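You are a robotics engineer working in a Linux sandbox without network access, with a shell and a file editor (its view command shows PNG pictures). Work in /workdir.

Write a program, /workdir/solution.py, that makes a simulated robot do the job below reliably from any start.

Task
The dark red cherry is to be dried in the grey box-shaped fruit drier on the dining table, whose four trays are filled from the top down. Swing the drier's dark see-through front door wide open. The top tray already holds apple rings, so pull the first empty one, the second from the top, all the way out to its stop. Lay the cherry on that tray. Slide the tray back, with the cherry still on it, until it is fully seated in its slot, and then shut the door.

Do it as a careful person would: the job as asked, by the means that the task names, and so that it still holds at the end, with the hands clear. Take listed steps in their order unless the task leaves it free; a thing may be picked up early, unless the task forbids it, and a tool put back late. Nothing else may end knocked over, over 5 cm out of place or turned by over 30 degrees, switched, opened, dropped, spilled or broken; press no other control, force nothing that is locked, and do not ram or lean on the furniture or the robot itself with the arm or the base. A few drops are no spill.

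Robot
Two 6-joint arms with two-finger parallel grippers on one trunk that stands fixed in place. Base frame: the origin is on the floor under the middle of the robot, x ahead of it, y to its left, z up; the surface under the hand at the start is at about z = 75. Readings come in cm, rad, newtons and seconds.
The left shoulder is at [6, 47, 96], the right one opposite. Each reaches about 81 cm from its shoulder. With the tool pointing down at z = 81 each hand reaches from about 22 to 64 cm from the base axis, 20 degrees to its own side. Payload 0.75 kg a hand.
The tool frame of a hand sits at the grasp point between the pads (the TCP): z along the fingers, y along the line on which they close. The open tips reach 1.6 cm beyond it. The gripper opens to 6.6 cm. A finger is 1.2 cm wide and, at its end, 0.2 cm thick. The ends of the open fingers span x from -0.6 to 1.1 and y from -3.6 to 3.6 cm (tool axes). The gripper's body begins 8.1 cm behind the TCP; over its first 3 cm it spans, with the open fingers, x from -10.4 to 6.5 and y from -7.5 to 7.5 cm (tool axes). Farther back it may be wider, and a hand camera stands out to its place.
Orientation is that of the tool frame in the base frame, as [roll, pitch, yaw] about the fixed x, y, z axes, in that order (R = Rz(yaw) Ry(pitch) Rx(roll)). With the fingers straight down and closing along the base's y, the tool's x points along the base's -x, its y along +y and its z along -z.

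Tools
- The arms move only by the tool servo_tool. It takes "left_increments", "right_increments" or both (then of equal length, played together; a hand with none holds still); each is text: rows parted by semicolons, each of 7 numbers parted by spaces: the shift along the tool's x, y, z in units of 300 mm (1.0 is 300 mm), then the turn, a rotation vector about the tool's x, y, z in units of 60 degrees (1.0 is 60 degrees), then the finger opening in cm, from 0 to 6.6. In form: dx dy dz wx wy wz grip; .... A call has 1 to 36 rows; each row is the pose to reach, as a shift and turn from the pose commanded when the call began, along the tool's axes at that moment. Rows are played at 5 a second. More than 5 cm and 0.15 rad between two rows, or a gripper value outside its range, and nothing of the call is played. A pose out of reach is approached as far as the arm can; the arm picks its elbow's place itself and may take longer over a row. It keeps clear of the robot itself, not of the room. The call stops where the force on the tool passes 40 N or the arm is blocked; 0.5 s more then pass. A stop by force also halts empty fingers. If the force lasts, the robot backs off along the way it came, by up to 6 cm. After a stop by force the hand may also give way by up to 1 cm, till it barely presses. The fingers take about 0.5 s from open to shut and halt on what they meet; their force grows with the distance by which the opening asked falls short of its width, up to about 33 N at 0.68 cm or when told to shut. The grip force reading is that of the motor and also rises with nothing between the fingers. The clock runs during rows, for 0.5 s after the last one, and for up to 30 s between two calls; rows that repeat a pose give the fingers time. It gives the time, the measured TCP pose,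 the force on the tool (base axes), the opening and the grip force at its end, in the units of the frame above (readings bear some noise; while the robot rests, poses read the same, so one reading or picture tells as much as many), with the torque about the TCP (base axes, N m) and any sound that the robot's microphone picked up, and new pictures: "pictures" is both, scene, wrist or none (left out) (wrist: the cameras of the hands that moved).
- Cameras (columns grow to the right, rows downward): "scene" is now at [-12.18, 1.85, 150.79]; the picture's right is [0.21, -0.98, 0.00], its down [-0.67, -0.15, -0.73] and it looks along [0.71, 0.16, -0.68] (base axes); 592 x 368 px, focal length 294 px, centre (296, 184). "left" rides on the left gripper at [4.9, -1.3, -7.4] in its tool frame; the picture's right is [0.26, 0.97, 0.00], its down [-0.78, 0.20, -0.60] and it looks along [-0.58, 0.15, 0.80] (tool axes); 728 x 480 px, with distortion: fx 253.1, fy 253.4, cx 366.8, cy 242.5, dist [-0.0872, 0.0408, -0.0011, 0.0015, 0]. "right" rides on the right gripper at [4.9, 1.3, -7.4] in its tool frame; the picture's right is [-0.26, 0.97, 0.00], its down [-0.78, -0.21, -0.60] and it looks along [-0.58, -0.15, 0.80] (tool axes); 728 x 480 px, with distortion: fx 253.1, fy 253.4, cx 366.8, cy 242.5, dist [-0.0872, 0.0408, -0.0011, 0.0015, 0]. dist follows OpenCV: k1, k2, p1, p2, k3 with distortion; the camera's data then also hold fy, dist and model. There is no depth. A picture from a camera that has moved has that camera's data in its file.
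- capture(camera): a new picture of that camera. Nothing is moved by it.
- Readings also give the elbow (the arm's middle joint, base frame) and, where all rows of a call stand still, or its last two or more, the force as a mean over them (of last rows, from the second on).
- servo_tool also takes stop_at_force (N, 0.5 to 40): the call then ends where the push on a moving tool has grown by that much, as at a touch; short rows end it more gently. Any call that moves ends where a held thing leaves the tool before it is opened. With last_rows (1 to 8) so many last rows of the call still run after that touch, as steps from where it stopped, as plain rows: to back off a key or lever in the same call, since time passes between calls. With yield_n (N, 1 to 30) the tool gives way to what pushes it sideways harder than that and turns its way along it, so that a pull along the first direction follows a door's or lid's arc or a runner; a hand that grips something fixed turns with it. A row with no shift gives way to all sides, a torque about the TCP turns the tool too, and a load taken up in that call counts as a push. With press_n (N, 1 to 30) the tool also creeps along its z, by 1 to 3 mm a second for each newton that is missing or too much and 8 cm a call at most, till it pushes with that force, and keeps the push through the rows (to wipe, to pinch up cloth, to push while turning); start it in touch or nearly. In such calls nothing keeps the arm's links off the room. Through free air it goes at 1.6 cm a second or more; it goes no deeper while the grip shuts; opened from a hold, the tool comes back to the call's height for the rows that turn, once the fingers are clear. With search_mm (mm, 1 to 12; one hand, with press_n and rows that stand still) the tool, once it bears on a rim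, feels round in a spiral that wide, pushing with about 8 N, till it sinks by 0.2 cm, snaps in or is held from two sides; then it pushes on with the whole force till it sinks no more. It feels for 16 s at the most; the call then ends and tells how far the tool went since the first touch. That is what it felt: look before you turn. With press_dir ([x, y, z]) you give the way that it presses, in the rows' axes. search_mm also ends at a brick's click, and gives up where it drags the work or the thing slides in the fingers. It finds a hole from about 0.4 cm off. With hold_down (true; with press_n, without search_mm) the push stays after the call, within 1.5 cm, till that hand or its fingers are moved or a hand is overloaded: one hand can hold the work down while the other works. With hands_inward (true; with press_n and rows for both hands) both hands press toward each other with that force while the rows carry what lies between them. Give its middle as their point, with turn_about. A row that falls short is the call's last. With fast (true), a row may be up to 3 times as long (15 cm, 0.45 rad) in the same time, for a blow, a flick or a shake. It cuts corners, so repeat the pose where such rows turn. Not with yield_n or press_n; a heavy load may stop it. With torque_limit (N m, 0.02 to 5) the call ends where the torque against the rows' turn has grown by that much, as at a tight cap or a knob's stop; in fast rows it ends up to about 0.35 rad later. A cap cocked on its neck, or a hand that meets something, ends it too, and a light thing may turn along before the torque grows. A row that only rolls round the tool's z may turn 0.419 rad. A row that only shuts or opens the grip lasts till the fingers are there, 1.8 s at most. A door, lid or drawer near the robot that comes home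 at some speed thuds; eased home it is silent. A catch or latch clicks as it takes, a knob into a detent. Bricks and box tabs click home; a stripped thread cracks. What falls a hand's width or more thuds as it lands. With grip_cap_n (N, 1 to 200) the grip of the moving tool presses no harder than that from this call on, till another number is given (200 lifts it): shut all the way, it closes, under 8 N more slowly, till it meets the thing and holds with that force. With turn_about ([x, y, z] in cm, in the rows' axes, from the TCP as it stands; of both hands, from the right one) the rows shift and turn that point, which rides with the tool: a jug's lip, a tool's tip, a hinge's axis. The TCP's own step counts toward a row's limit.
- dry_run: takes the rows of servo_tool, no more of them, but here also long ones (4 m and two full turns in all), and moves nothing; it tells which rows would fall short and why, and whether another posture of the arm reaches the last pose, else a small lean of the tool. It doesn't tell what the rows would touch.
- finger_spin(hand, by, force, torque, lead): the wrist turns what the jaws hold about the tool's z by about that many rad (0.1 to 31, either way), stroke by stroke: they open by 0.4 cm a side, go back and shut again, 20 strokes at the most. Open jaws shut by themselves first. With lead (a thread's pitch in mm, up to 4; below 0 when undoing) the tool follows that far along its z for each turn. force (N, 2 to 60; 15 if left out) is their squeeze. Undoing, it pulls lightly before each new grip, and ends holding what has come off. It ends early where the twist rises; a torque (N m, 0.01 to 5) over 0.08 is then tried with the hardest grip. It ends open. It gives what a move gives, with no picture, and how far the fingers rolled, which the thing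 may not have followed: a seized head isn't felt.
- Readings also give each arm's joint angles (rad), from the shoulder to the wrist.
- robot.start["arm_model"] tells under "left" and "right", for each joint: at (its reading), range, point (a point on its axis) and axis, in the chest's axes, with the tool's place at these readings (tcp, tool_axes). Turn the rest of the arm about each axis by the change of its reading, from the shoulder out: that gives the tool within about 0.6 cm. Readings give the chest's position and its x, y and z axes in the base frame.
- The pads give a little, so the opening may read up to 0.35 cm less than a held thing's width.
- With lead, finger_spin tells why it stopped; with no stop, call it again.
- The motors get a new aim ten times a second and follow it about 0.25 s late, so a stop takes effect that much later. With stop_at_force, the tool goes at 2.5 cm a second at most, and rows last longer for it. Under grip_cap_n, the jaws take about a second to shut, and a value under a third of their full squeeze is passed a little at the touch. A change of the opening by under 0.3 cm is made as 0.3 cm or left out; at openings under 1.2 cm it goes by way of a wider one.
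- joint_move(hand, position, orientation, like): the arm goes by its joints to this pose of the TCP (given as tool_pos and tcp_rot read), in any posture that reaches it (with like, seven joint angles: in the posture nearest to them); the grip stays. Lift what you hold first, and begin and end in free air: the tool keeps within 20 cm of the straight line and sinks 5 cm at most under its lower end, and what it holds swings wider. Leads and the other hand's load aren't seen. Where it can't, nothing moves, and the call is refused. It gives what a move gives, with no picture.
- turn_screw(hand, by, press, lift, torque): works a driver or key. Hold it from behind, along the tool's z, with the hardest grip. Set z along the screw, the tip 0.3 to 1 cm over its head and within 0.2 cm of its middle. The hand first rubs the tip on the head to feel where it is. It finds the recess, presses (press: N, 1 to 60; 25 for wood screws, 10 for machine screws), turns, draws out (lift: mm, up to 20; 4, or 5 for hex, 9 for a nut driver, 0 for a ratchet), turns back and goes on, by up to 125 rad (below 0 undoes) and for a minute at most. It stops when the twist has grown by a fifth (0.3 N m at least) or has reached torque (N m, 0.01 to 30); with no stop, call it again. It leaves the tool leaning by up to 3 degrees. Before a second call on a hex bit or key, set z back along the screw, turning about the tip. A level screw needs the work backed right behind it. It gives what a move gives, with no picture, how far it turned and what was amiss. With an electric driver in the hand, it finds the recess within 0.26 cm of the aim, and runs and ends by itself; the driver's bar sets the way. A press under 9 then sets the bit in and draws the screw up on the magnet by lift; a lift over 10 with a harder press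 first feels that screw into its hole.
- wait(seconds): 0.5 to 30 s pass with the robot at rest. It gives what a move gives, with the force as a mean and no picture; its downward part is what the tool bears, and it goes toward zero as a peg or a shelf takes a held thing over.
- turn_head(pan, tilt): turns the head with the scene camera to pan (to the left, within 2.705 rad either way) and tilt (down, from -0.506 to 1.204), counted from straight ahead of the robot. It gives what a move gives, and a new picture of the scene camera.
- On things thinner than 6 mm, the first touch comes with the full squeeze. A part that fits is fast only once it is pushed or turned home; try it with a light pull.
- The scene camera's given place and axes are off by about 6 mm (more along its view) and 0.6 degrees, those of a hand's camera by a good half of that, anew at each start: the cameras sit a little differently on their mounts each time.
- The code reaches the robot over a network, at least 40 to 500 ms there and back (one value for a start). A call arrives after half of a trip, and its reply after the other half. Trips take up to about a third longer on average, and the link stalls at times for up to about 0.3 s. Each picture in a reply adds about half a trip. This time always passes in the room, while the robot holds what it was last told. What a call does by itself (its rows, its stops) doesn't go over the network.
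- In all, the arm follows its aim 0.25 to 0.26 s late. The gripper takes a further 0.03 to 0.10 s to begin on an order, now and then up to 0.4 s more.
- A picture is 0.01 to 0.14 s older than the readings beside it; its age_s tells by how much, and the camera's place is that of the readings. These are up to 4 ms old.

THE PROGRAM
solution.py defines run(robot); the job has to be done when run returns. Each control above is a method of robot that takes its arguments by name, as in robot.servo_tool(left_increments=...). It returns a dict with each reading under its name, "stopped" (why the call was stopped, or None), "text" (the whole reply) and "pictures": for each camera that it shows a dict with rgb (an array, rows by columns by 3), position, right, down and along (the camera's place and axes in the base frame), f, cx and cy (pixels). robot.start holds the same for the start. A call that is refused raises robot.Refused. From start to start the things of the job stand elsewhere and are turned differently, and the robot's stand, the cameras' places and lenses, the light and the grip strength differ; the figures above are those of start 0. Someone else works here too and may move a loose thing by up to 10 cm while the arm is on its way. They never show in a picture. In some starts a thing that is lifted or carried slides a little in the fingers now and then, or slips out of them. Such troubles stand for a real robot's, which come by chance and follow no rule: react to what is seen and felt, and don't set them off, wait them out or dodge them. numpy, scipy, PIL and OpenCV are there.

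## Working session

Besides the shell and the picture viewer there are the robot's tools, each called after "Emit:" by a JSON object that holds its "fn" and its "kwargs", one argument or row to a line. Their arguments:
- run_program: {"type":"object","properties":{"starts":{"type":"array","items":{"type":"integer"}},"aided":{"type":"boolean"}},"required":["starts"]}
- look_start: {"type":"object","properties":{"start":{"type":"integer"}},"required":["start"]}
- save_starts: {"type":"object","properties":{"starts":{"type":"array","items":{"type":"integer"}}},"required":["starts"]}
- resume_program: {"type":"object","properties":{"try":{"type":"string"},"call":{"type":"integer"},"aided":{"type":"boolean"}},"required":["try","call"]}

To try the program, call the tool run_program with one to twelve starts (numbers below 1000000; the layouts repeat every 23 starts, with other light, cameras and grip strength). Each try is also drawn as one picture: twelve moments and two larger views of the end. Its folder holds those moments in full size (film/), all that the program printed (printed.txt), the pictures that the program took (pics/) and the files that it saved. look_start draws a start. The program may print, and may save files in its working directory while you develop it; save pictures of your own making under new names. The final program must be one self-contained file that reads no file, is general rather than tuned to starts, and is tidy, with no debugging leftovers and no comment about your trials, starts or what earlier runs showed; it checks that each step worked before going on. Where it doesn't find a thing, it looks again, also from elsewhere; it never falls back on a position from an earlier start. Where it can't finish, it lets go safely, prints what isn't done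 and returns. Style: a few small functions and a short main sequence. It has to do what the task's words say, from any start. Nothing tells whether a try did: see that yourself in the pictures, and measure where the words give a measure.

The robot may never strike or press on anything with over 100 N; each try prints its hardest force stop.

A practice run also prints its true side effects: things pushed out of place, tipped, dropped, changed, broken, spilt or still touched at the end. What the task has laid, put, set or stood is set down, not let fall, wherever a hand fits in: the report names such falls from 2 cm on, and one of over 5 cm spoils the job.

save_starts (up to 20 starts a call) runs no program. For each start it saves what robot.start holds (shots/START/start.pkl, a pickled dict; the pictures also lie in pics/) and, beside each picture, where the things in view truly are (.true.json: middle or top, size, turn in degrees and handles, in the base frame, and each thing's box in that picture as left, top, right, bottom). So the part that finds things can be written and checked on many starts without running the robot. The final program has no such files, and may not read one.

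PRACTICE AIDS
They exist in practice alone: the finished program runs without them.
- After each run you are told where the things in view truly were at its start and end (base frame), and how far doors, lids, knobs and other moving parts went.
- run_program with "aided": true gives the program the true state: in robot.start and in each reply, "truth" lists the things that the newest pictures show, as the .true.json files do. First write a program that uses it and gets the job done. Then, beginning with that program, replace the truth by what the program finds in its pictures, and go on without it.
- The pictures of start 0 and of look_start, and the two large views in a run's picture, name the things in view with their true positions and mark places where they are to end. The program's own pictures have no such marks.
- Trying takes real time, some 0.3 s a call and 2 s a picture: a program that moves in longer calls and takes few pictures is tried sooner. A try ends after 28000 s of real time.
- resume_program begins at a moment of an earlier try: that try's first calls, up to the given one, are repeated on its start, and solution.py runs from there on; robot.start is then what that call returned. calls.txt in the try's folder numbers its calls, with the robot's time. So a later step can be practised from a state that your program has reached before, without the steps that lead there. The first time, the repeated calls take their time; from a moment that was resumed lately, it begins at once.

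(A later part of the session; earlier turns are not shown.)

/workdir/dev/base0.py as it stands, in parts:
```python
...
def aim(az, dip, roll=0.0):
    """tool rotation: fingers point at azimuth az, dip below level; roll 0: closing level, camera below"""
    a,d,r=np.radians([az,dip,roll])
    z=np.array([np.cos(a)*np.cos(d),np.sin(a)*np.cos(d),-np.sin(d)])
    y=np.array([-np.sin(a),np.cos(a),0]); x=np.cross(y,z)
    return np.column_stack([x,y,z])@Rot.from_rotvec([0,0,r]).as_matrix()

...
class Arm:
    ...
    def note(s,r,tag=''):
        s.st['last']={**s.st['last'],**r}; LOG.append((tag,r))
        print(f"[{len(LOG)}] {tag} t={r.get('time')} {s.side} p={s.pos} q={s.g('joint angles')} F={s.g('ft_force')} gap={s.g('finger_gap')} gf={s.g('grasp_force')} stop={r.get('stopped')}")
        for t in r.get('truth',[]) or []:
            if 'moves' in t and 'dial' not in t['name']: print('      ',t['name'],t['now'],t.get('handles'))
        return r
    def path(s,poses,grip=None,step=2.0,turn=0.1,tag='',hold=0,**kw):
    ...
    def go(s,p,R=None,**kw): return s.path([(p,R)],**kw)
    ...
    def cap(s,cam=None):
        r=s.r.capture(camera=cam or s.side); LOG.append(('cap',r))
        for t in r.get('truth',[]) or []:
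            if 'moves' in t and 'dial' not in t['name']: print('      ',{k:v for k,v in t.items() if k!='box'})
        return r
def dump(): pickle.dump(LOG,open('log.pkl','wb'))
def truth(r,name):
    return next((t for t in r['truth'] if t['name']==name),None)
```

```bash
cd /workdir; ls -R runs/003_start0; head -c 4000 runs/003_start0/printed.txt | tail -c 2300; cat runs/003_start0/calls.txt | cut -c1-200
```

```text
runs/003_start0:
calls.txt
film
film.png
log.pkl
pics
printed.txt
solution.py

runs/003_start0/film:
00_0s.png
01_0s.png
02_3s.png
03_3s.png
04_7s.png
05_7s.png
06_11s.png
07_11s.png
08_12s.png
09_12s.png
10_12s.png
11_12s.png

runs/003_start0/pics:
000_left.json
000_left.png
000_right.json
000_right.png
000_scene.json
000_scene.png
001_right.json
001_right.png
001_scene.json
001_scene.png
003_right.json
003_right.png
004_right.json
004_right.png
004_scene.json
004_scene.png
005_right.json
005_right.png
006_right.json
006_right.png
006_scene.json
006_scene.png
007_scene.json
007_scene.png
: 6.59
left_grasp_force: 0.0
left_joint angles: [-0.745, 0.044, 0.0, 1.496, -0.002, 1.642, -0.745]
left_elbow: [11.31, 51.88, 125.7]
right_tool_pos: [43.83, -10.9, 99.37]
right_tcp_rot: [3.114, 1.054, -2.999]
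right_ft_force: [0.5, 2.9, 6.6]
right_ft_torque: [-0.15, -0.02, -0.37]
right_finger_gap: 6.59
right_grasp_force: 0.0
right_joint angles: [1.011, 0.236, 0.0, 1.841, -1.342, 0.723, 1.785]
right_elbow: [12.81, -36.21, 123.81]
right joints allow a turn about the tool's z of: [1.222, -4.712]
chest position: [0.0, 0.01, 95.99]
chest axes: [[1.0, 0.0, 0.0], [0.0, 1.0, 0.0], [0.0, 0.0, 1.0]]
head pan, tilt: [0.215, 0.75]
[2]  t=3.8 right p=[ 43.68 -11.17  98.54] q=[ 1.01  0.24  0.    1.86 -1.36  0.71  1.8 ] F=[0.9 4.4 6. ] gap=6.59 gf=0.0 stop=None
       fruit drier door 0.2 [[55.7, -9.0, 91.5]]
       pepper mill head -0.0 [[73.0, -27.0, 88.5]]
      err [-0.08 -0.06  0.04] [0.01 0.01 0.25]
[3]  t=5.4 right p=[ 50.17 -10.2   93.75] q=[ 0.89  0.45  0.    1.7  -1.44  0.61  1.82] F=[-11.1 -12.    2.1] gap=6.59 gf=0.2 stop=None
       fruit drier door 0.2 [[55.7, -9.0, 91.5]]
       pepper mill head -0.0 [[73.0, -27.0, 88.5]]
      err [-0.41 -0.3  -0.75] [-0.71  0.7   0.07]
[4]  t=7.1 right p=[50.84 -2.08 94.34] q=[ 1.01  0.68  0.    1.45 -1.73  0.81  2.08] F=[ -8.7 -16.    3.8] gap=6.59 gf=0.1 stop=None
       fruit drier door 0.2 [[55.7, -9.0, 91.5]]
       pepper mill head -0.0 [[73.0, -27.0, 88.5]]
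      err [ 0.26 -0.18 -0.16] [-0.23  0.37  0.05]
[5]  t=8.6 right p=[50.69 -1.83 94.49] q=[ 1.02  0.69  0.    1.44 -1.74  0.82  2.09] F=[ -7.  -13.2   3.1] gap=0.0 gf=25.7 stop=None
       fruit drier door 0.2 [[55.7, -9.0, 91.5]]
       pepper mill head -0.0 [[73.0, -27.0, 88.5]]
      err [ 0.11  0.07 -0.01] [ 0.25 -0.54 -0.08]
[6]  t=10.9 right p=[ 48.12 -14.9   92.67] q=[ 0.66  0.28  0.    2.06 -3.07  0.26  3.06] F=[10.5 11.5 -6.7] gap=6.57 gf=0.0 stop=None
       fruit drier door 0.2 [[55.7, -9.0, 91.5]]
       pepper mill head -0.0 [[73.0, -27.0, 88.5]]
      err [ 0.42  2.1  -0.83] [-0.43 -1.54 -2.7 ]
time: 12.2
left_tool_pos: [32.77, 71.75, 106.67]
left_tcp_rot: [-3.115, -0.03, -3.14]
left_ft_force: [1.1, 0.5, 0.1]
left_ft_torque: [-0.07, 0.08, -0.02]
left_finger_gap: 6.59
left_grasp_force: 0.3
left_joint angles: [-0.745, 0.044, 0.0, 1.496, -0.002, 1.641, -1 2.9 s servo_tool
2 3.8 s servo_tool
3 5.4 s servo_tool
4 7.1 s servo_tool
5 8.6 s servo_tool
6 10.9 s servo_tool
7 12.2 s turn_head
```

View /workdir/runs/003_start0/film.png

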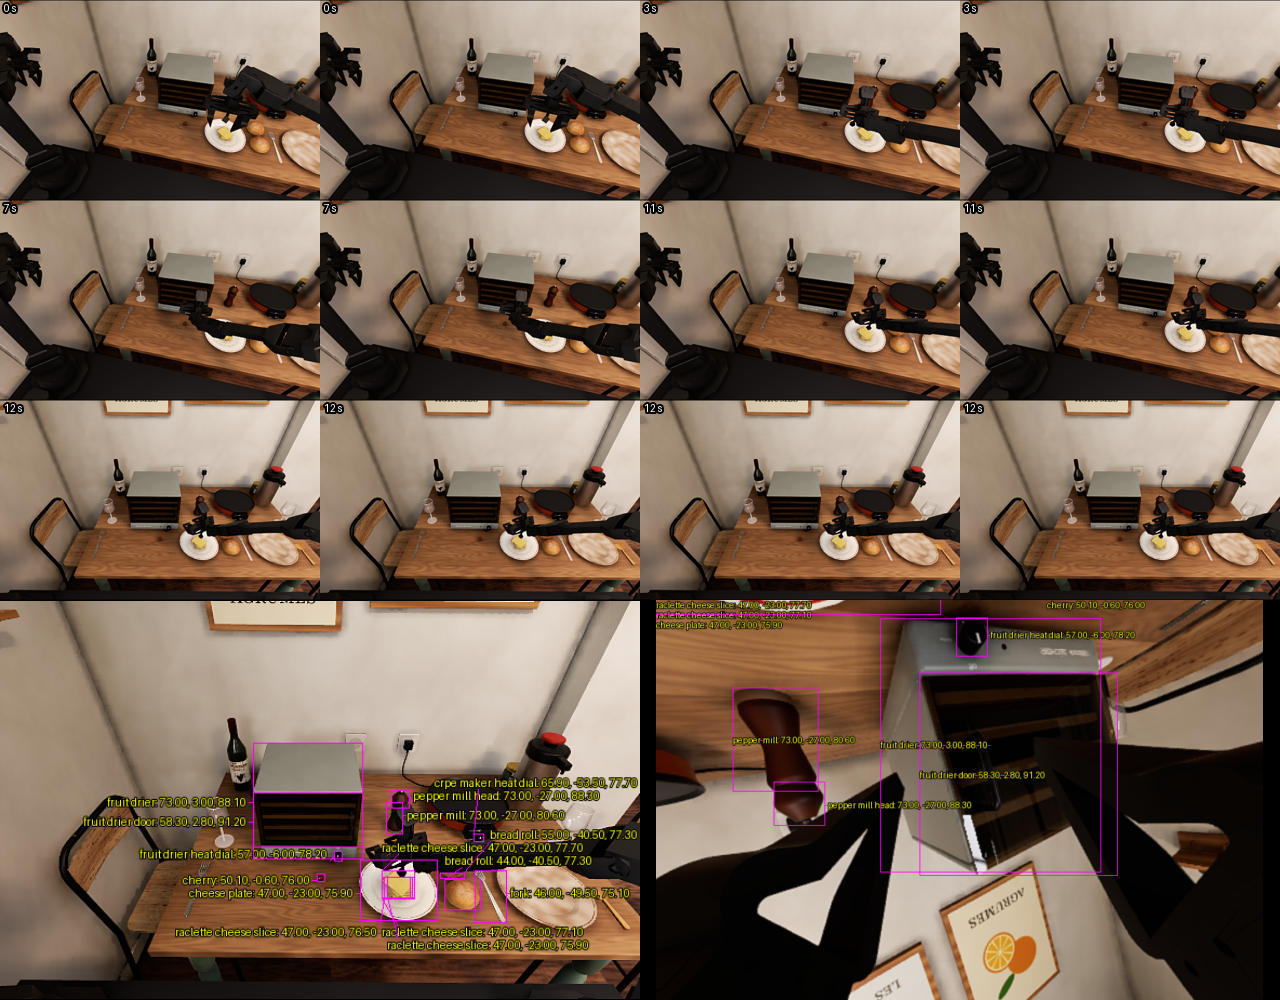

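```bash
cd /workdir; cat > dev/mont.py <<'E'
import sys,numpy as np
from PIL import Image, ImageDraw
# usage: mont.py out gamma cols files...
out,g,cols=sys.argv[1],float(sys.argv[2]),int(sys.argv[3]); fs=sys.argv[4:]
W,H=728,480
M=Image.new('RGB',(W*cols,H*((len(fs)+cols-1)//cols)))
for j,f in enumerate(fs):
    a=np.array(Image.open(f).convert('RGB'))/255.
    if 'scene' not in f and 'film' not in f: a=a[::-1,::-1]
    im=Image.fromarray((a**g*255).astype('uint8'))
    if im.width!=W: im=im.resize((W,int(im.height*W/im.width)),Image.LANCZOS)
    ImageDraw.Draw(im).text((4,4),f.split('/')[1]+' '+f.split('/')[-1],fill='cyan')
    M.paste(im,(W*(j%cols),H*(j//cols)))
if cols>2: M=M.resize((1600,int(M.height*1600/M.width)),Image.LANCZOS)
M.save(out)
E
P=runs/003_start0/pics; python3 dev/mont.py dev/a.png 0.5 2 $P/001_right.png $P/003_right.png $P/004_right.png $P/005_right.png
```

```text
(no output)
```

View /workdir/dev/a.png

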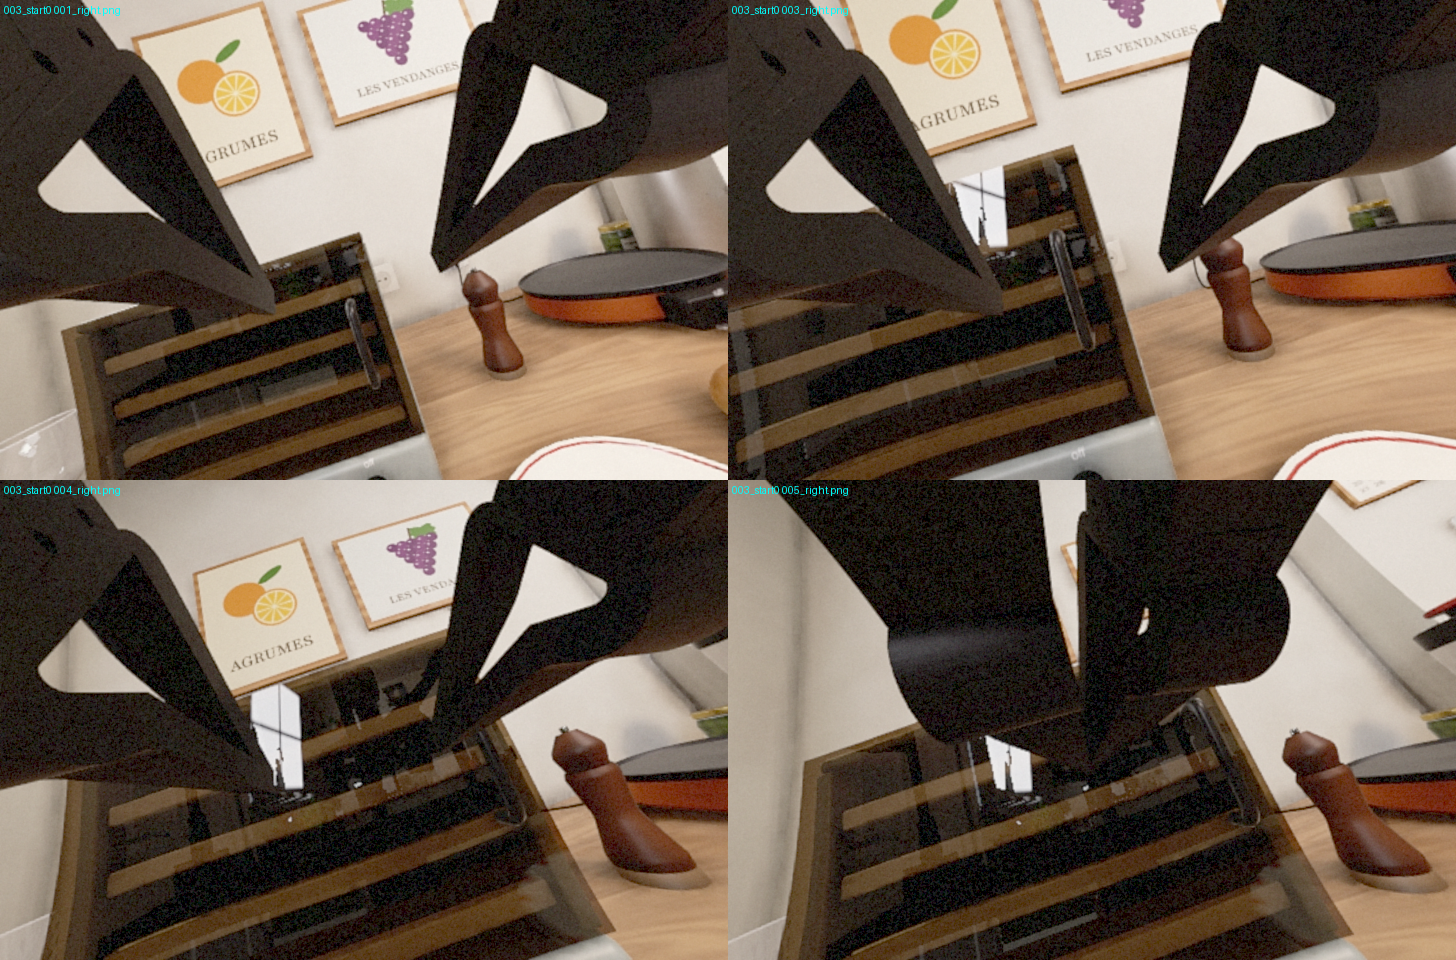

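```bash
cd /workdir; cat > dev/ov.py <<'E'
import sys,json,numpy as np,cv2
def cam(f):
    c=json.load(open(f.replace('.png','.json'))); c['rgb']=cv2.imread(f)[:,:,::-1].copy(); return c
def proj(c,P):
    P=np.atleast_2d(P)-np.array(c['position']); X=np.stack([P@np.array(c[k]) for k in('right','down','along')],1)
    x,y=X[:,0]/X[:,2],X[:,1]/X[:,2]
    k1,k2,p1,p2,k3=c.get('dist',[0]*5); r=x*x+y*y; g=1+k1*r+k2*r*r+k3*r**3
    return np.stack([c['cx']+c['f']*(x*g+2*p1*x*y+p2*(r+2*x*x)),c['cy']+c.get('fy',c['f'])*(y*g+p1*(r+2*y*y)+2*p2*x*y)],1),X[:,2]
def draw(im,c,a,b,col=(0,255,0),s=1):
    P=np.linspace(a,b,20); uv,z=proj(c,P); uv=uv[(z>1)&(np.abs(uv).max(1)<2000)]
    if len(uv)>1: cv2.polylines(im,[np.round(((uv+.5)*s-.5)*16).astype(np.int32)],False,col,1,cv2.LINE_AA,4)
def box(im,c,o,s=1):
    o=np.array(o,float)
    for z in(75,81.2,101.2):
        draw(im,c,o+[0,-15,z],o+[0,15,z],s=s)
    for y in(-15,15):
        draw(im,c,o+[0,y,75],o+[0,y,101.2],s=s); draw(im,c,o+[0,y,101.2],o+[30,y,101.2],s=s)
    draw(im,c,o+[30,-15,101.2],o+[30,15,101.2],s=s)
    draw(im,c,o+[-2.3,-12,87.5],o+[-2.3,-12,95.5],(255,0,255),s=s)
if __name__=='__main__':
    o=[float(sys.argv[1]),float(sys.argv[2]),0]; ims=[]
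    for f in sys.argv[3:]:
        c=cam(f); im=((c['rgb']/255.)**.5*255).astype('uint8'); box(im,c,o)
        if 'scene' in f: im=cv2.resize(im,(728,480))
        else: im=im[::-1,::-1]
        ims.append(im)
    if len(ims)%2: ims.append(ims[0]*0)
    cv2.imwrite('dev/a.png',np.vstack([np.hstack(ims[i:i+2]) for i in range(0,len(ims),2)])[:,:,::-1])
E
P=runs/003_start0/pics; python3 dev/ov.py 58 3 $P/001_right.png $P/003_right.png $P/006_right.png $P/007_scene.png
```

```text
(no output)
```

View /workdir/dev/a.png

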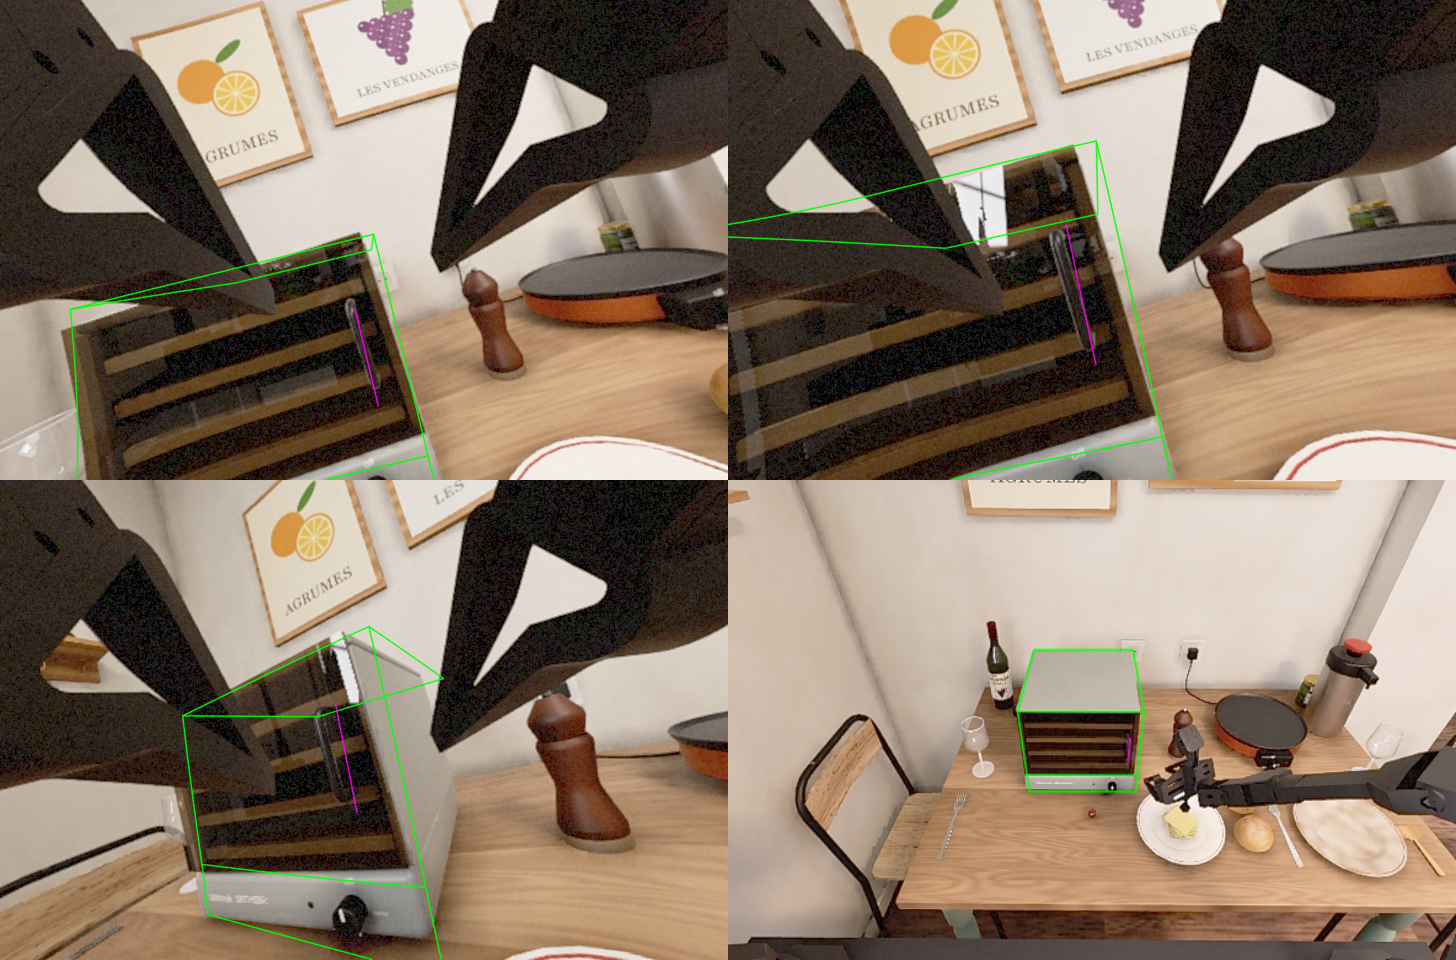

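```bash
cd /workdir; cat > dev/e1.py <<'E'
def door_pt(piv,th,r,n,z):
    t=np.radians(th)
    return np.array([piv[0]-r*np.sin(t)-n*np.cos(t),piv[1]-r*np.cos(t)+n*np.sin(t),z])
def fork(th,tilt,az):
    t=np.radians(th); y=np.array([np.cos(t),-np.sin(t),0.]); z=np.array([0,0,-1.]); R=np.column_stack([np.cross(y,z),y,z])
    a=np.radians(az)
    return Rot.from_rotvec(np.radians(tilt)*np.array([np.sin(a),-np.cos(a),0])).as_matrix()@R
def run(robot):
    st={'last':dict(robot.start)}
    R=Arm(robot,'right',st); L=Arm(robot,'left',st)
    d=truth(robot.start,'fruit drier door'); h=np.array(d['handles'][0]); piv=d['pivot']
    try:
        robot.turn_head(pan=0.1,tilt=0.75)
        L.go([32,50,112],aim(0,90),step=3)
        Rr=aim(10,35)
        r=R.go(h-10*Rr[:,2],Rr,step=3,grip=4.5)
        r=R.go(h-5*Rr[:,2]+[0,1,0],Rr,pictures='wrist')
        r=R.go(h-0*Rr[:,2]+[0,1,0],Rr,pictures='wrist',step=1)
        r=R.go(R.pos,Rr,grip=0,hold=3,pictures='wrist')
        off=R.pos-h
        th=0
        for t1 in (5,15,35,55):
            r=R.path([(door_pt(piv,t,26.9,2.4,91.5)+off,aim(10,35)) for t in np.linspace(th,t1,6)[1:]],step=1,pictures='both'); th=t1
        r=R.go(R.pos,None,grip=2.5,hold=3,pictures='wrist')
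        r=R.go(R.pos-8*Rr[:,2],None,pictures='both')
        r=R.go([28,-25,104],aim(10,35),pictures='both',grip=6.6)
        print(robot.wait(seconds=3))
        r=R.cap('scene')
    finally: dump()
E
cat dev/base0.py dev/e1.py > solution.py
```

```text
(no output)
```

Emit:
{"fn": "run_program", "kwargs": {
  "starts": [0],
  "aided": true
}}

```text
start 0: the program ran to its end; ended at 31 s after 15 calls; force stops 0; side effects: none; picture: runs/004_start0/film.png
truly, at the start (base frame, cm): fruit drier door middle [58.3, 2.8, 91.2], turned to 0.2 degrees (shut 0.0, open 110.0); cherry middle [50.1, -0.6, 76.0], turned 108.0 degrees; raclette cheese slice middle [47.0, -23.0, 77.7], turned -48.0 degrees; raclette cheese slice middle [47.0, -23.0, 77.1], turned -62.0 degrees; raclette cheese slice middle [47.0, -23.0, 76.5], turned -76.0 degrees; raclette cheese slice middle [47.0, -23.0, 75.9], turned -90.0 degrees; cheese plate middle [47.0, -23.0, 75.9], turned -90.0 degrees; fruit drier heat dial middle [57.0, -6.0, 78.2], turned to 0.0 degrees (shut 0.0, open 200.0)
truly, at the end (base frame, cm): fruit drier door middle [45.9, 8.9, 91.2], turned to 54.7 degrees (shut 0.0, open 110.0); fruit drier upper tray middle [71.1, 3.0, 91.2], slid to 0.04 (shut 0.0, open 18.0); cherry middle [50.1, -0.6, 76.0], turned 108.0 degrees; fruit drier upper tray top [72.9, 3.0, 91.3], turned 90.0 degrees; raclette cheese slice middle [47.0, -23.0, 77.7], turned -48.0 degrees; raclette cheese slice middle [47.0, -23.0, 77.1], turned -62.0 degrees; raclette cheese slice middle [47.0, -23.0, 76.5], turned -76.0 degrees; raclette cheese slice middle [47.0, -23.0, 75.9], turned -90.0 degrees; cheese plate middle [47.0, -23.0, 75.9], turned -90.0 degrees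; bread roll middle [44.0, -40.5, 77.3]; bread roll middle [55.0, -40.5, 77.3]; fork middle [47.0, 35.5, 75.1], turned -90.0 degrees; fork middle [46.0, -49.5, 75.1], turned -90.0 degrees; fruit drier heat dial middle [56.9, -6.0, 78.2], turned to 0.0 degrees (shut 0.0, open 200.0)
truly, parts that move: fruit drier door turns from 0 (shut) to 110 (open) degrees: 0.2 at the start, -0 to 55.6 on the way, 54.7 at the end; fruit drier heat dial turns from 0 (shut) to 200 (open) degrees: 0 at the start, 0 to 0 on the way, 0 at the end; pepper mill head turns from 0 (shut) to 360 (open) degrees: -0 at the start, -0 to -0 on the way, -0 at the end; fruit drier top tray slides from 0 (shut) to 180 (open) mm: 0.5 at the start, 0.5 to 0.5 on the way, 0.5 at the end; fruit drier upper tray slides from 0 (shut) to 180 (open) mm: 0.4 at the start, 0.4 to 0.4 on the way, 0.4 at the end; fruit drier lower tray slides from 0 (shut) to 180 (open) mm: 0.2 at the start, 0.2 to 0.2 on the way, 0.2 at the end; fruit drier bottom tray slides from 0 (shut) to 180 (open) mm: 0 at the start, 0 to 0 on the way, 0 at the end
e': [45.9, 8.9, 91.2], 'handles': [[34.8, 4.2, 91.5]], 'moves': 'turns', 'axis': [0.0, 0.0, -1.0], 'pivot': [58.1, 17.9, 85.0], 'now': 54.7, 'shut_open': [0.0, 110.0]}, {'name': 'fruit drier upper tray', 'centre': [71.1, 3.0, 91.2], 'handles': [[59.9, 3.0, 92.0]], 'moves': 'slides', 'axis': [-1.0, 0.0, 0.0], 'now': 0.04, 'shut_open': [0.0, 18.0]}, {'name': 'cherry', 'centre': [50.1, -0.6, 76.0], 'size': [2.2, 2.2, 2.0], 'yaw': 108.0, 'tilt': 0, 'foot_top_z': [75.0, 77.0]}, {'name': 'fruit drier upper tray', 'top': [72.9, 3.0, 91.3], 'size': [25.0, 23.0], 'yaw': 90.0}, {'name': 'raclette cheese slice', 'centre': [47.0, -23.0, 77.7], 'size': [6.0, 7.0, 0.6], 'yaw': -48.0, 'tilt':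 0, 'foot_top_z': [77.4, 78.0]}, {'name': 'raclette cheese slice', 'centre': [47.0, -23.0, 77.1], 'size': [6.0, 7.0, 0.6], 'yaw': -62.0, 'tilt': 0, 'foot_top_z': [76.8, 77.4]}, {'name': 'raclette cheese slice', 'centre': [47.0, -23.0, 76.5], 'size': [6.0, 7.0, 0.6], 'yaw': -76.0, 'tilt': 0, 'foot_top_z': [76.2, 76.8]}, {'name': 'raclette cheese slice', 'centre': [47.0, -23.0, 75.9], 'size': [6.0, 7.0, 0.6], 'yaw': -90.0, 'tilt': 0, 'foot_top_z': [75.6, 76.2]}, {'name': 'cheese plate', 'centre': [47.0, -23.0, 75.9], 'size': [22.0, 22.0, 1.8], 'yaw': -90.0, 'tilt': 0, 'foot_top_z': [75.0, 76.8]}, {'name': 'bread roll', 'centre': [44.0, -40.5, 77.3], 'corners': [[47.6, -43.1, 76.8], [46.6, -36.8, 76.7], [40.5, -38.0, 76.2], [41.5, -44.3, 76.6]], 'top_z': 80.4}, {'name': 'bread roll', 'centre': [55.0, -40.5, 77.3], 'corners': [[59.4, -39.3, 76.7], [54.2, -36.3, 76.5], [50.6, -41.9, 76.6], [56.1, -44.8, 76.8]], 'top_z': 80.4}, {'name': 'fork', 'centre': [47.0, 35.5, 75.1], 'size': [2.4, 19.0, 0.3], 'yaw': -90.0, 'tilt': 0, 'foot_top_z': [75.0, 75.3]}, {'name': 'fork', 'centre': [46.0, -49.5, 75.1], 'size': [2.4, 19.0, 0.3], 'yaw': -90.0, 'tilt': 0, 'foot_top_z': [75.0, 75.3]}, {'name': 'fruit drier heat dial', 'centre': [56.9, -6.0, 78.2], 'handles': [[56.8, -6.0, 78.2]], 'moves': 'turns', 'axis': [1.0, 0.0, 0.0], 'pivot': [58.0, -6.0, 78.2], 'now': 0.0, 'shut_open': [0.0, 200.0]}], 'pictures': {}}
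       {'name': 'fruit drier door', 'centre': [45.9, 8.9, 91.2], 'handles': [[34.8, 4.2, 91.5]], 'moves': 'turns', 'axis': [0.0, 0.0, -1.0], 'pivot': [58.1, 17.9, 85.0], 'now': 54.7, 'shut_open': [0.0, 110.0]}
       {'name': 'fruit drier upper tray', 'centre': [71.1, 3.0, 91.2], 'handles': [[59.9, 3.0, 92.0]], 'moves': 'slides', 'axis': [-1.0, 0.0, 0.0], 'now': 0.04, 'shut_open': [0.0, 18.0]}
```

```bash
cd /workdir; grep -v "pepper\|^{" runs/004_start0/printed.txt | cut -c1-220; P=runs/004_start0/pics; ls $P | grep png | tr '\n' ' '; python3 dev/mont.py dev/a.png 0.55 2 $P/005_right.png $P/006_right.png $P/010_right.png $P/010_scene.png $P/013_right.png $P/013_scene.png
```

```text
[1]  t=3.4 left p=[ 32.2   50.06 111.51] q=[-0.11 -0.29  0.    1.69 -0.01  1.75 -0.11] F=[ 7.1  0.6 -1.2] gap=6.59 gf=0.1 stop=None
       fruit drier door 0.2 [[55.7, -9.0, 91.5]]
      err [ 0.2   0.06 -0.49] [ 0.44  0.92 -0.09]
[2]  t=6.0 right p=[ 47.39 -10.38  98.07] q=[ 0.93  0.32  0.    1.7  -1.13  0.66  1.54] F=[1.  3.3 5. ] gap=4.5 gf=0.1 stop=None
       fruit drier door 0.2 [[55.7, -9.0, 91.5]]
      err [-0.24  0.04  0.83] [ 0.7   0.34 -0.43]
[3]  t=7.3 right p=[51.39 -9.07 93.67] q=[ 0.88  0.49  0.    1.58 -1.2   0.61  1.57] F=[-11.3 -13.    2.4] gap=4.5 gf=0.0 stop=None
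       fruit drier door 0.2 [[55.7, -9.0, 91.5]]
      err [-0.28 -0.36 -0.7 ] [-0.63  0.05  0.22]
[4]  t=9.0 right p=[55.87 -7.98 91.49] q=[ 0.82  0.64  0.    1.4  -1.16  0.57  1.49] F=[-13.9 -14.2   1.6] gap=4.5 gf=0.0 stop=None
       fruit drier door 0.2 [[55.7, -9.0, 91.5]]
      err [ 0.17  0.02 -0.01] [-0.34 -0.07 -0.09]
[5]  t=10.5 right p=[56.55 -8.84 91.39] q=[ 0.81  0.65  0.    1.39 -1.16  0.58  1.47] F=[-13.4 -15.2   4.4] gap=0.57 gf=33.2 stop=None
       fruit drier door -0.0 [[55.8, -9.0, 91.5]]
      err [ 0.68 -0.86 -0.1 ] [-1.33 -0.14 -0.53]
[6]  t=12.1 right p=[55.09 -8.67 91.41] q=[ 0.82  0.61  0.    1.46 -1.22  0.56  1.55] F=[12.7  3.6  2.1] gap=0.57 gf=32.7 stop=None
       fruit drier door 3.2 [[54.3, -8.8, 91.5]]
       fruit drier top tray 0.05 [[59.9, 3.0, 96.4]]
      err [ 0.88 -0.14  0.02] [-0.76 -0.67  0.36]
[7]  t=14.0 right p=[49.6  -7.24 91.45] q=[ 0.93  0.54  0.    1.59 -1.28  0.63  1.71] F=[8.3 1.2 4.6] gap=0.57 gf=33.0 stop=None
       fruit drier door 15.5 [[48.7, -7.4, 91.5]]
       fruit drier top tray 0.05 [[59.9, 3.0, 96.4]]
      err [-0.07  0.06  0.06] [ 0.05 -0.17  0.15]
[8]  t=16.8 right p=[40.71 -1.8  91.55] q=[ 1.15  0.53  0.    1.59 -1.22  0.78  1.77] F=[ 3.1 -9.9 -2.4] gap=0.51 gf=33.2 stop=None
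       fruit drier door 38.0 [[39.7, -1.9, 91.5]]
       fruit drier upper tray 0.04 [[59.9, 3.0, 92.0]]
       fruit drier top tray 0.05 [[59.9, 3.0, 96.4]]
       fruit drier lower tray 0.02 [[60.0, 3.0, 87.6]]
      err [-0.84  0.8   0.16] [0.16 0.32 1.8 ]
[9]  t=19.5 right p=[35.61  4.63 91.59] q=[ 1.3   0.68  0.    1.32 -1.09  0.99  1.72] F=[ -4.9 -21.8  -0.7] gap=0.49 gf=32.8 stop=None
       fruit drier door 55.6 [[34.6, 4.6, 91.5]]
       fruit drier upper tray 0.04 [[59.9, 3.0, 92.0]]
       fruit drier top tray 0.05 [[59.9, 3.0, 96.4]]
       fruit drier lower tray 0.02 [[60.0, 3.0, 87.6]]
       fruit drier bottom tray 0.0 [[60.0, 3.0, 83.2]]
      err [0.07 0.03 0.2 ] [ 0.33  0.34 -0.94]
[10]  t=21.2 right p=[35.43  4.8  91.65] q=[ 1.31  0.68  0.    1.31 -1.09  0.99  1.74] F=[ -3.7 -17.1   1. ] gap=2.49 gf=0.1 stop=None
       fruit drier door 54.3 [[34.9, 4.0, 91.5]]
       fruit drier upper tray 0.04 [[59.9, 3.0, 92.0]]
       fruit drier top tray 0.05 [[59.9, 3.0, 96.4]]
       fruit drier lower tray 0.02 [[60.0, 3.0, 87.6]]
       fruit drier bottom tray 0.0 [[60.0, 3.0, 83.2]]
      err [-0.18  0.17  0.06] [ 1.04  0.25 -0.62]
[11]  t=22.8 right p=[28.96  4.07 94.91] q=[ 1.43  0.57  0.    1.39 -1.05  1.11  1.75] F=[ 5.3 21.2 -3.7] gap=2.49 gf=0.1 stop=None
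       fruit drier door 54.7 [[34.8, 4.2, 91.5]]
       fruit drier upper tray 0.04 [[59.9, 3.0, 92.0]]
       fruit drier top tray 0.05 [[59.9, 3.0, 96.4]]
       fruit drier lower tray 0.02 [[60.0, 3.0, 87.6]]
       fruit drier bottom tray 0.0 [[60.0, 3.0, 83.2]]
      err [-0.02  0.41 -1.33] [-0.95  0.05  0.3 ]
[12]  t=26.8 right p=[ 27.72 -25.23 104.79] q=[ 1.28 -0.5   0.    2.38 -1.05  1.    1.61] F=[ 3.6 11.7  2.1] gap=6.59 gf=0.0 stop=None
       fruit drier door 54.7 [[34.8, 4.2, 91.5]]
       fruit drier upper tray 0.04 [[59.9, 3.0, 92.0]]
      err [-0.28 -0.23  0.79] [ 1.8  -0.42 -0.1 ]
       {'name': 'fruit drier door', 'centre': [45.9, 8.9, 91.2], 'handles': [[34.8, 4.2, 91.5]], 'moves': 'turns', 'axis': [0.0, 0.0, -1.0], 'pivot': [58.1, 17.9, 85.0], 'now': 54.7, 'shut_open': [0.0, 110.0]}
       {'name': 'fruit drier upper tray', 'centre': [71.1, 3.0, 91.2], 'handles': [[59.9, 3.0, 92.0]], 'moves': 'slides', 'axis': [-1.0, 0.0, 0.0], 'now': 0.04, 'shut_open': [0.0, 18.0]}
000_left.png 000_right.png 000_scene.png 001_scene.png 004_right.png 006_right.png 007_right.png 008_right.png 008_scene.png 009_right.png 009_scene.png 010_right.png 010_scene.png 011_right.png 011_scene.png 012_right.png 013_right.png 013_scene.png 014_right.png 014_scene.png 016_scene.png Traceback (most recent call last):
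  File "/workdir/dev/mont.py", line 8, in <module>
    a=np.array(Image.open(f).convert('RGB'))/255.
               ~~~~~~~~~~^^^
    fp = builtins.open(filename, "rb")
FileNotFoundError: [Errno 2] No such file or directory: 'runs/004_start0/pics/005_right.png'
```

View /workdir/dev/a.png

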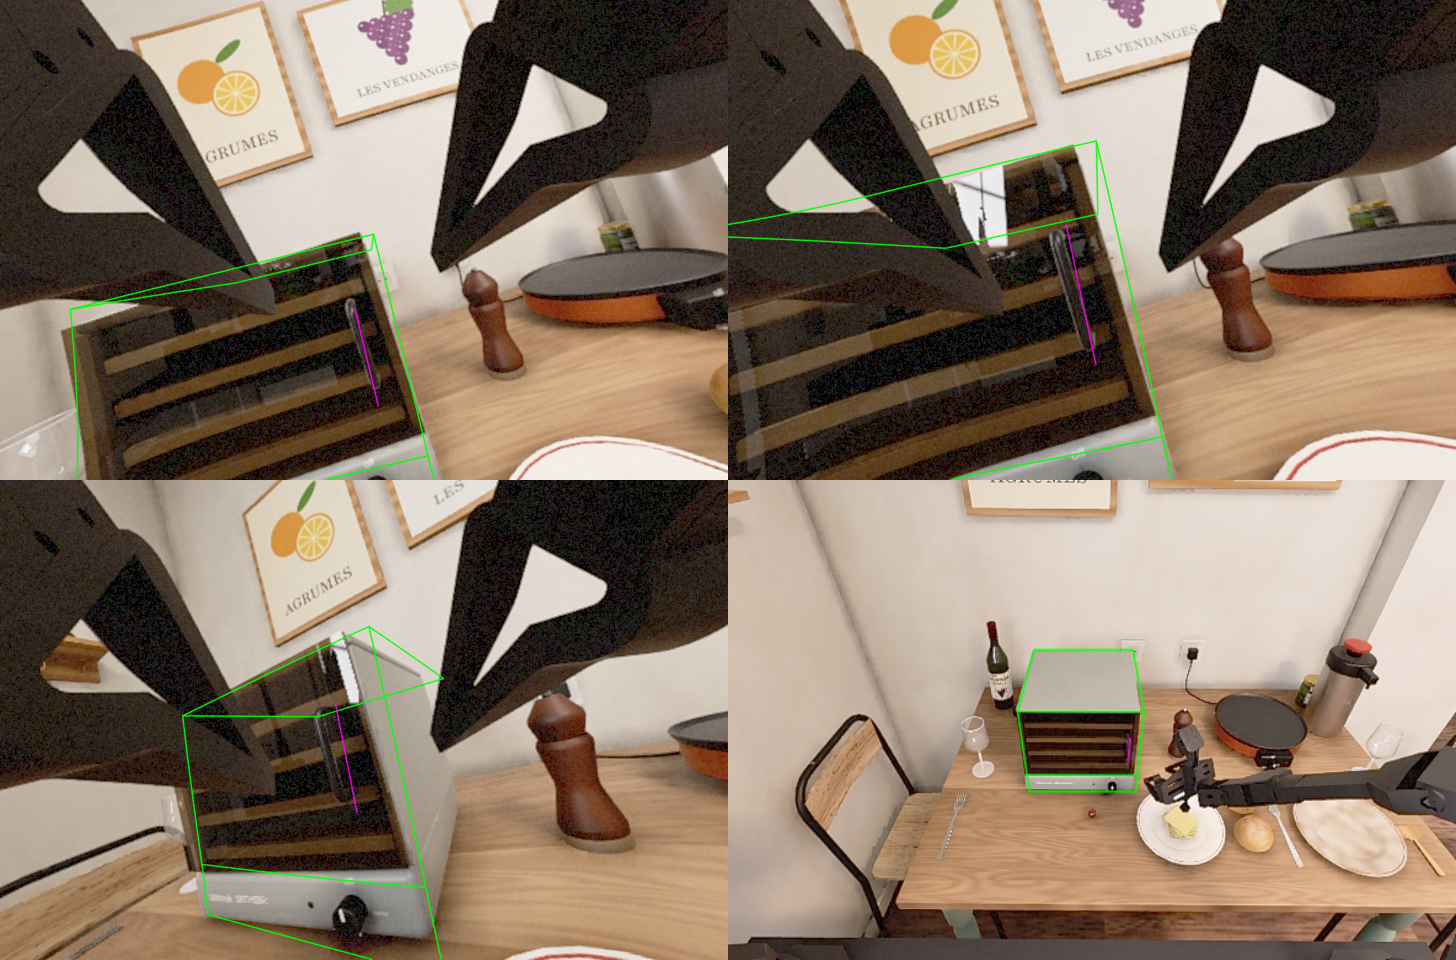

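```bash
cd /workdir; P=runs/004_start0/pics; python3 dev/mont.py dev/a.png 0.55 2 $P/007_right.png $P/011_right.png $P/013_right.png $P/013_scene.png $P/014_right.png $P/014_scene.png; cat runs/004_start0/calls.txt | tr '\n' ';'
```

```text
1 1.2 s turn_head;2 3.4 s servo_tool;3 6.0 s servo_tool;4 7.3 s servo_tool;5 9.0 s servo_tool;6 10.5 s servo_tool;7 12.1 s servo_tool;8 14.0 s servo_tool;9 16.8 s servo_tool;10 19.5 s servo_tool;11 21.2 s servo_tool;12 22.8 s servo_tool;13 26.8 s servo_tool;14 30.5 s wait;15 30.6 s capture;
```

View /workdir/dev/a.png

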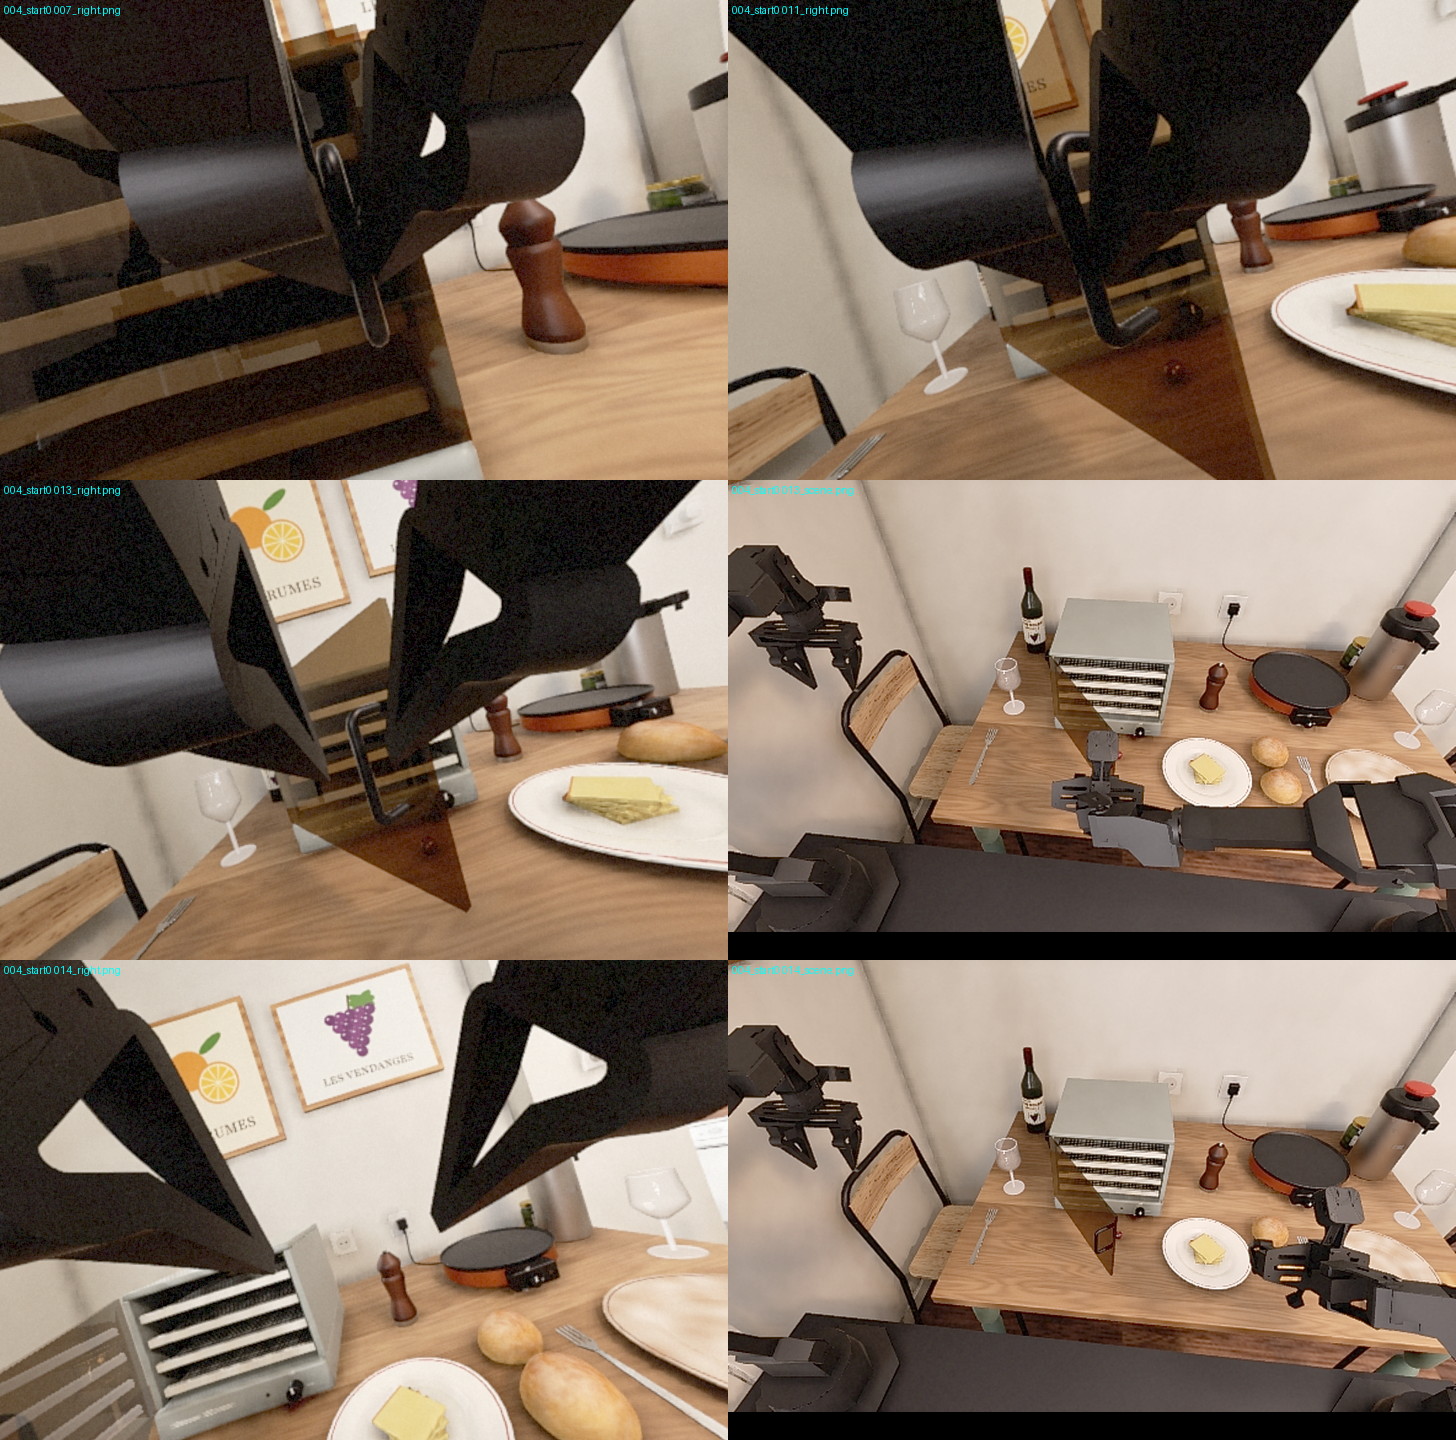

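```bash
cd /workdir; cat >> dev/base0.py <<'E'
def door_pt(piv,th,r,n,z):
    t=np.radians(th)
    return np.array([piv[0]-r*np.sin(t)-n*np.cos(t),piv[1]-r*np.cos(t)+n*np.sin(t),z])
def fork(th,tilt,az):
    t=np.radians(th); y=np.array([-np.cos(t),np.sin(t),0.]); z=np.array([0,0,-1.]); R=np.column_stack([np.cross(y,z),y,z])
    a=np.radians(az)
    return Rot.from_rotvec(np.radians(tilt)*np.array([np.sin(a),-np.cos(a),0])).as_matrix()@R
E
sed -i "s/'dial' not in t\['name'\]/('door' in t['name'] or 'upper' in t['name'])/" dev/base0.py
cat > dev/e1.py <<'E'
def run(robot):
    st={'last':dict(robot.start)}
    R=Arm(robot,'right',st); L=Arm(robot,'left',st)
    piv=[58.1,17.9]
    try:
        F=fork(55,15,-50)
        p=door_pt(piv,55,24,0,99)
        L.go(p+[0,0,8],F,step=3,pictures='both')
        L.go(p+[0,0,5],F,pictures='wrist')
        L.go(p,F,step=1,pictures='both')
        L.go(p,F,grip=0,hold=3,pictures='wrist',grip_cap_n=8)
        L.go(L.pos,None,grip=2,hold=2)
        L.path([(door_pt(piv,t,24,0,99),fork(t,15*(106-t)/51,-50)) for t in np.linspace(55,106,12)[1:]],step=1,pictures='both')
        L.go(L.pos,None,grip=5,hold=2)
        L.go(L.pos+[0,0,9],None,pictures='both')
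        L.go([32,50,112],aim(0,90),step=3,grip=6.6)
        R.go([45,-3,95],aim(10,20),step=3,pictures='both')
        R.go([52,0,95],aim(10,20),step=3,pictures='both')
        R.go([50,0,97],aim(10,50),step=3,pictures='both')
        R.go([50,0,92],aim(10,0),step=3,pictures='both')
    finally: dump()
E
cat dev/base0.py dev/e1.py > solution.py
```

```text
(no output)
```

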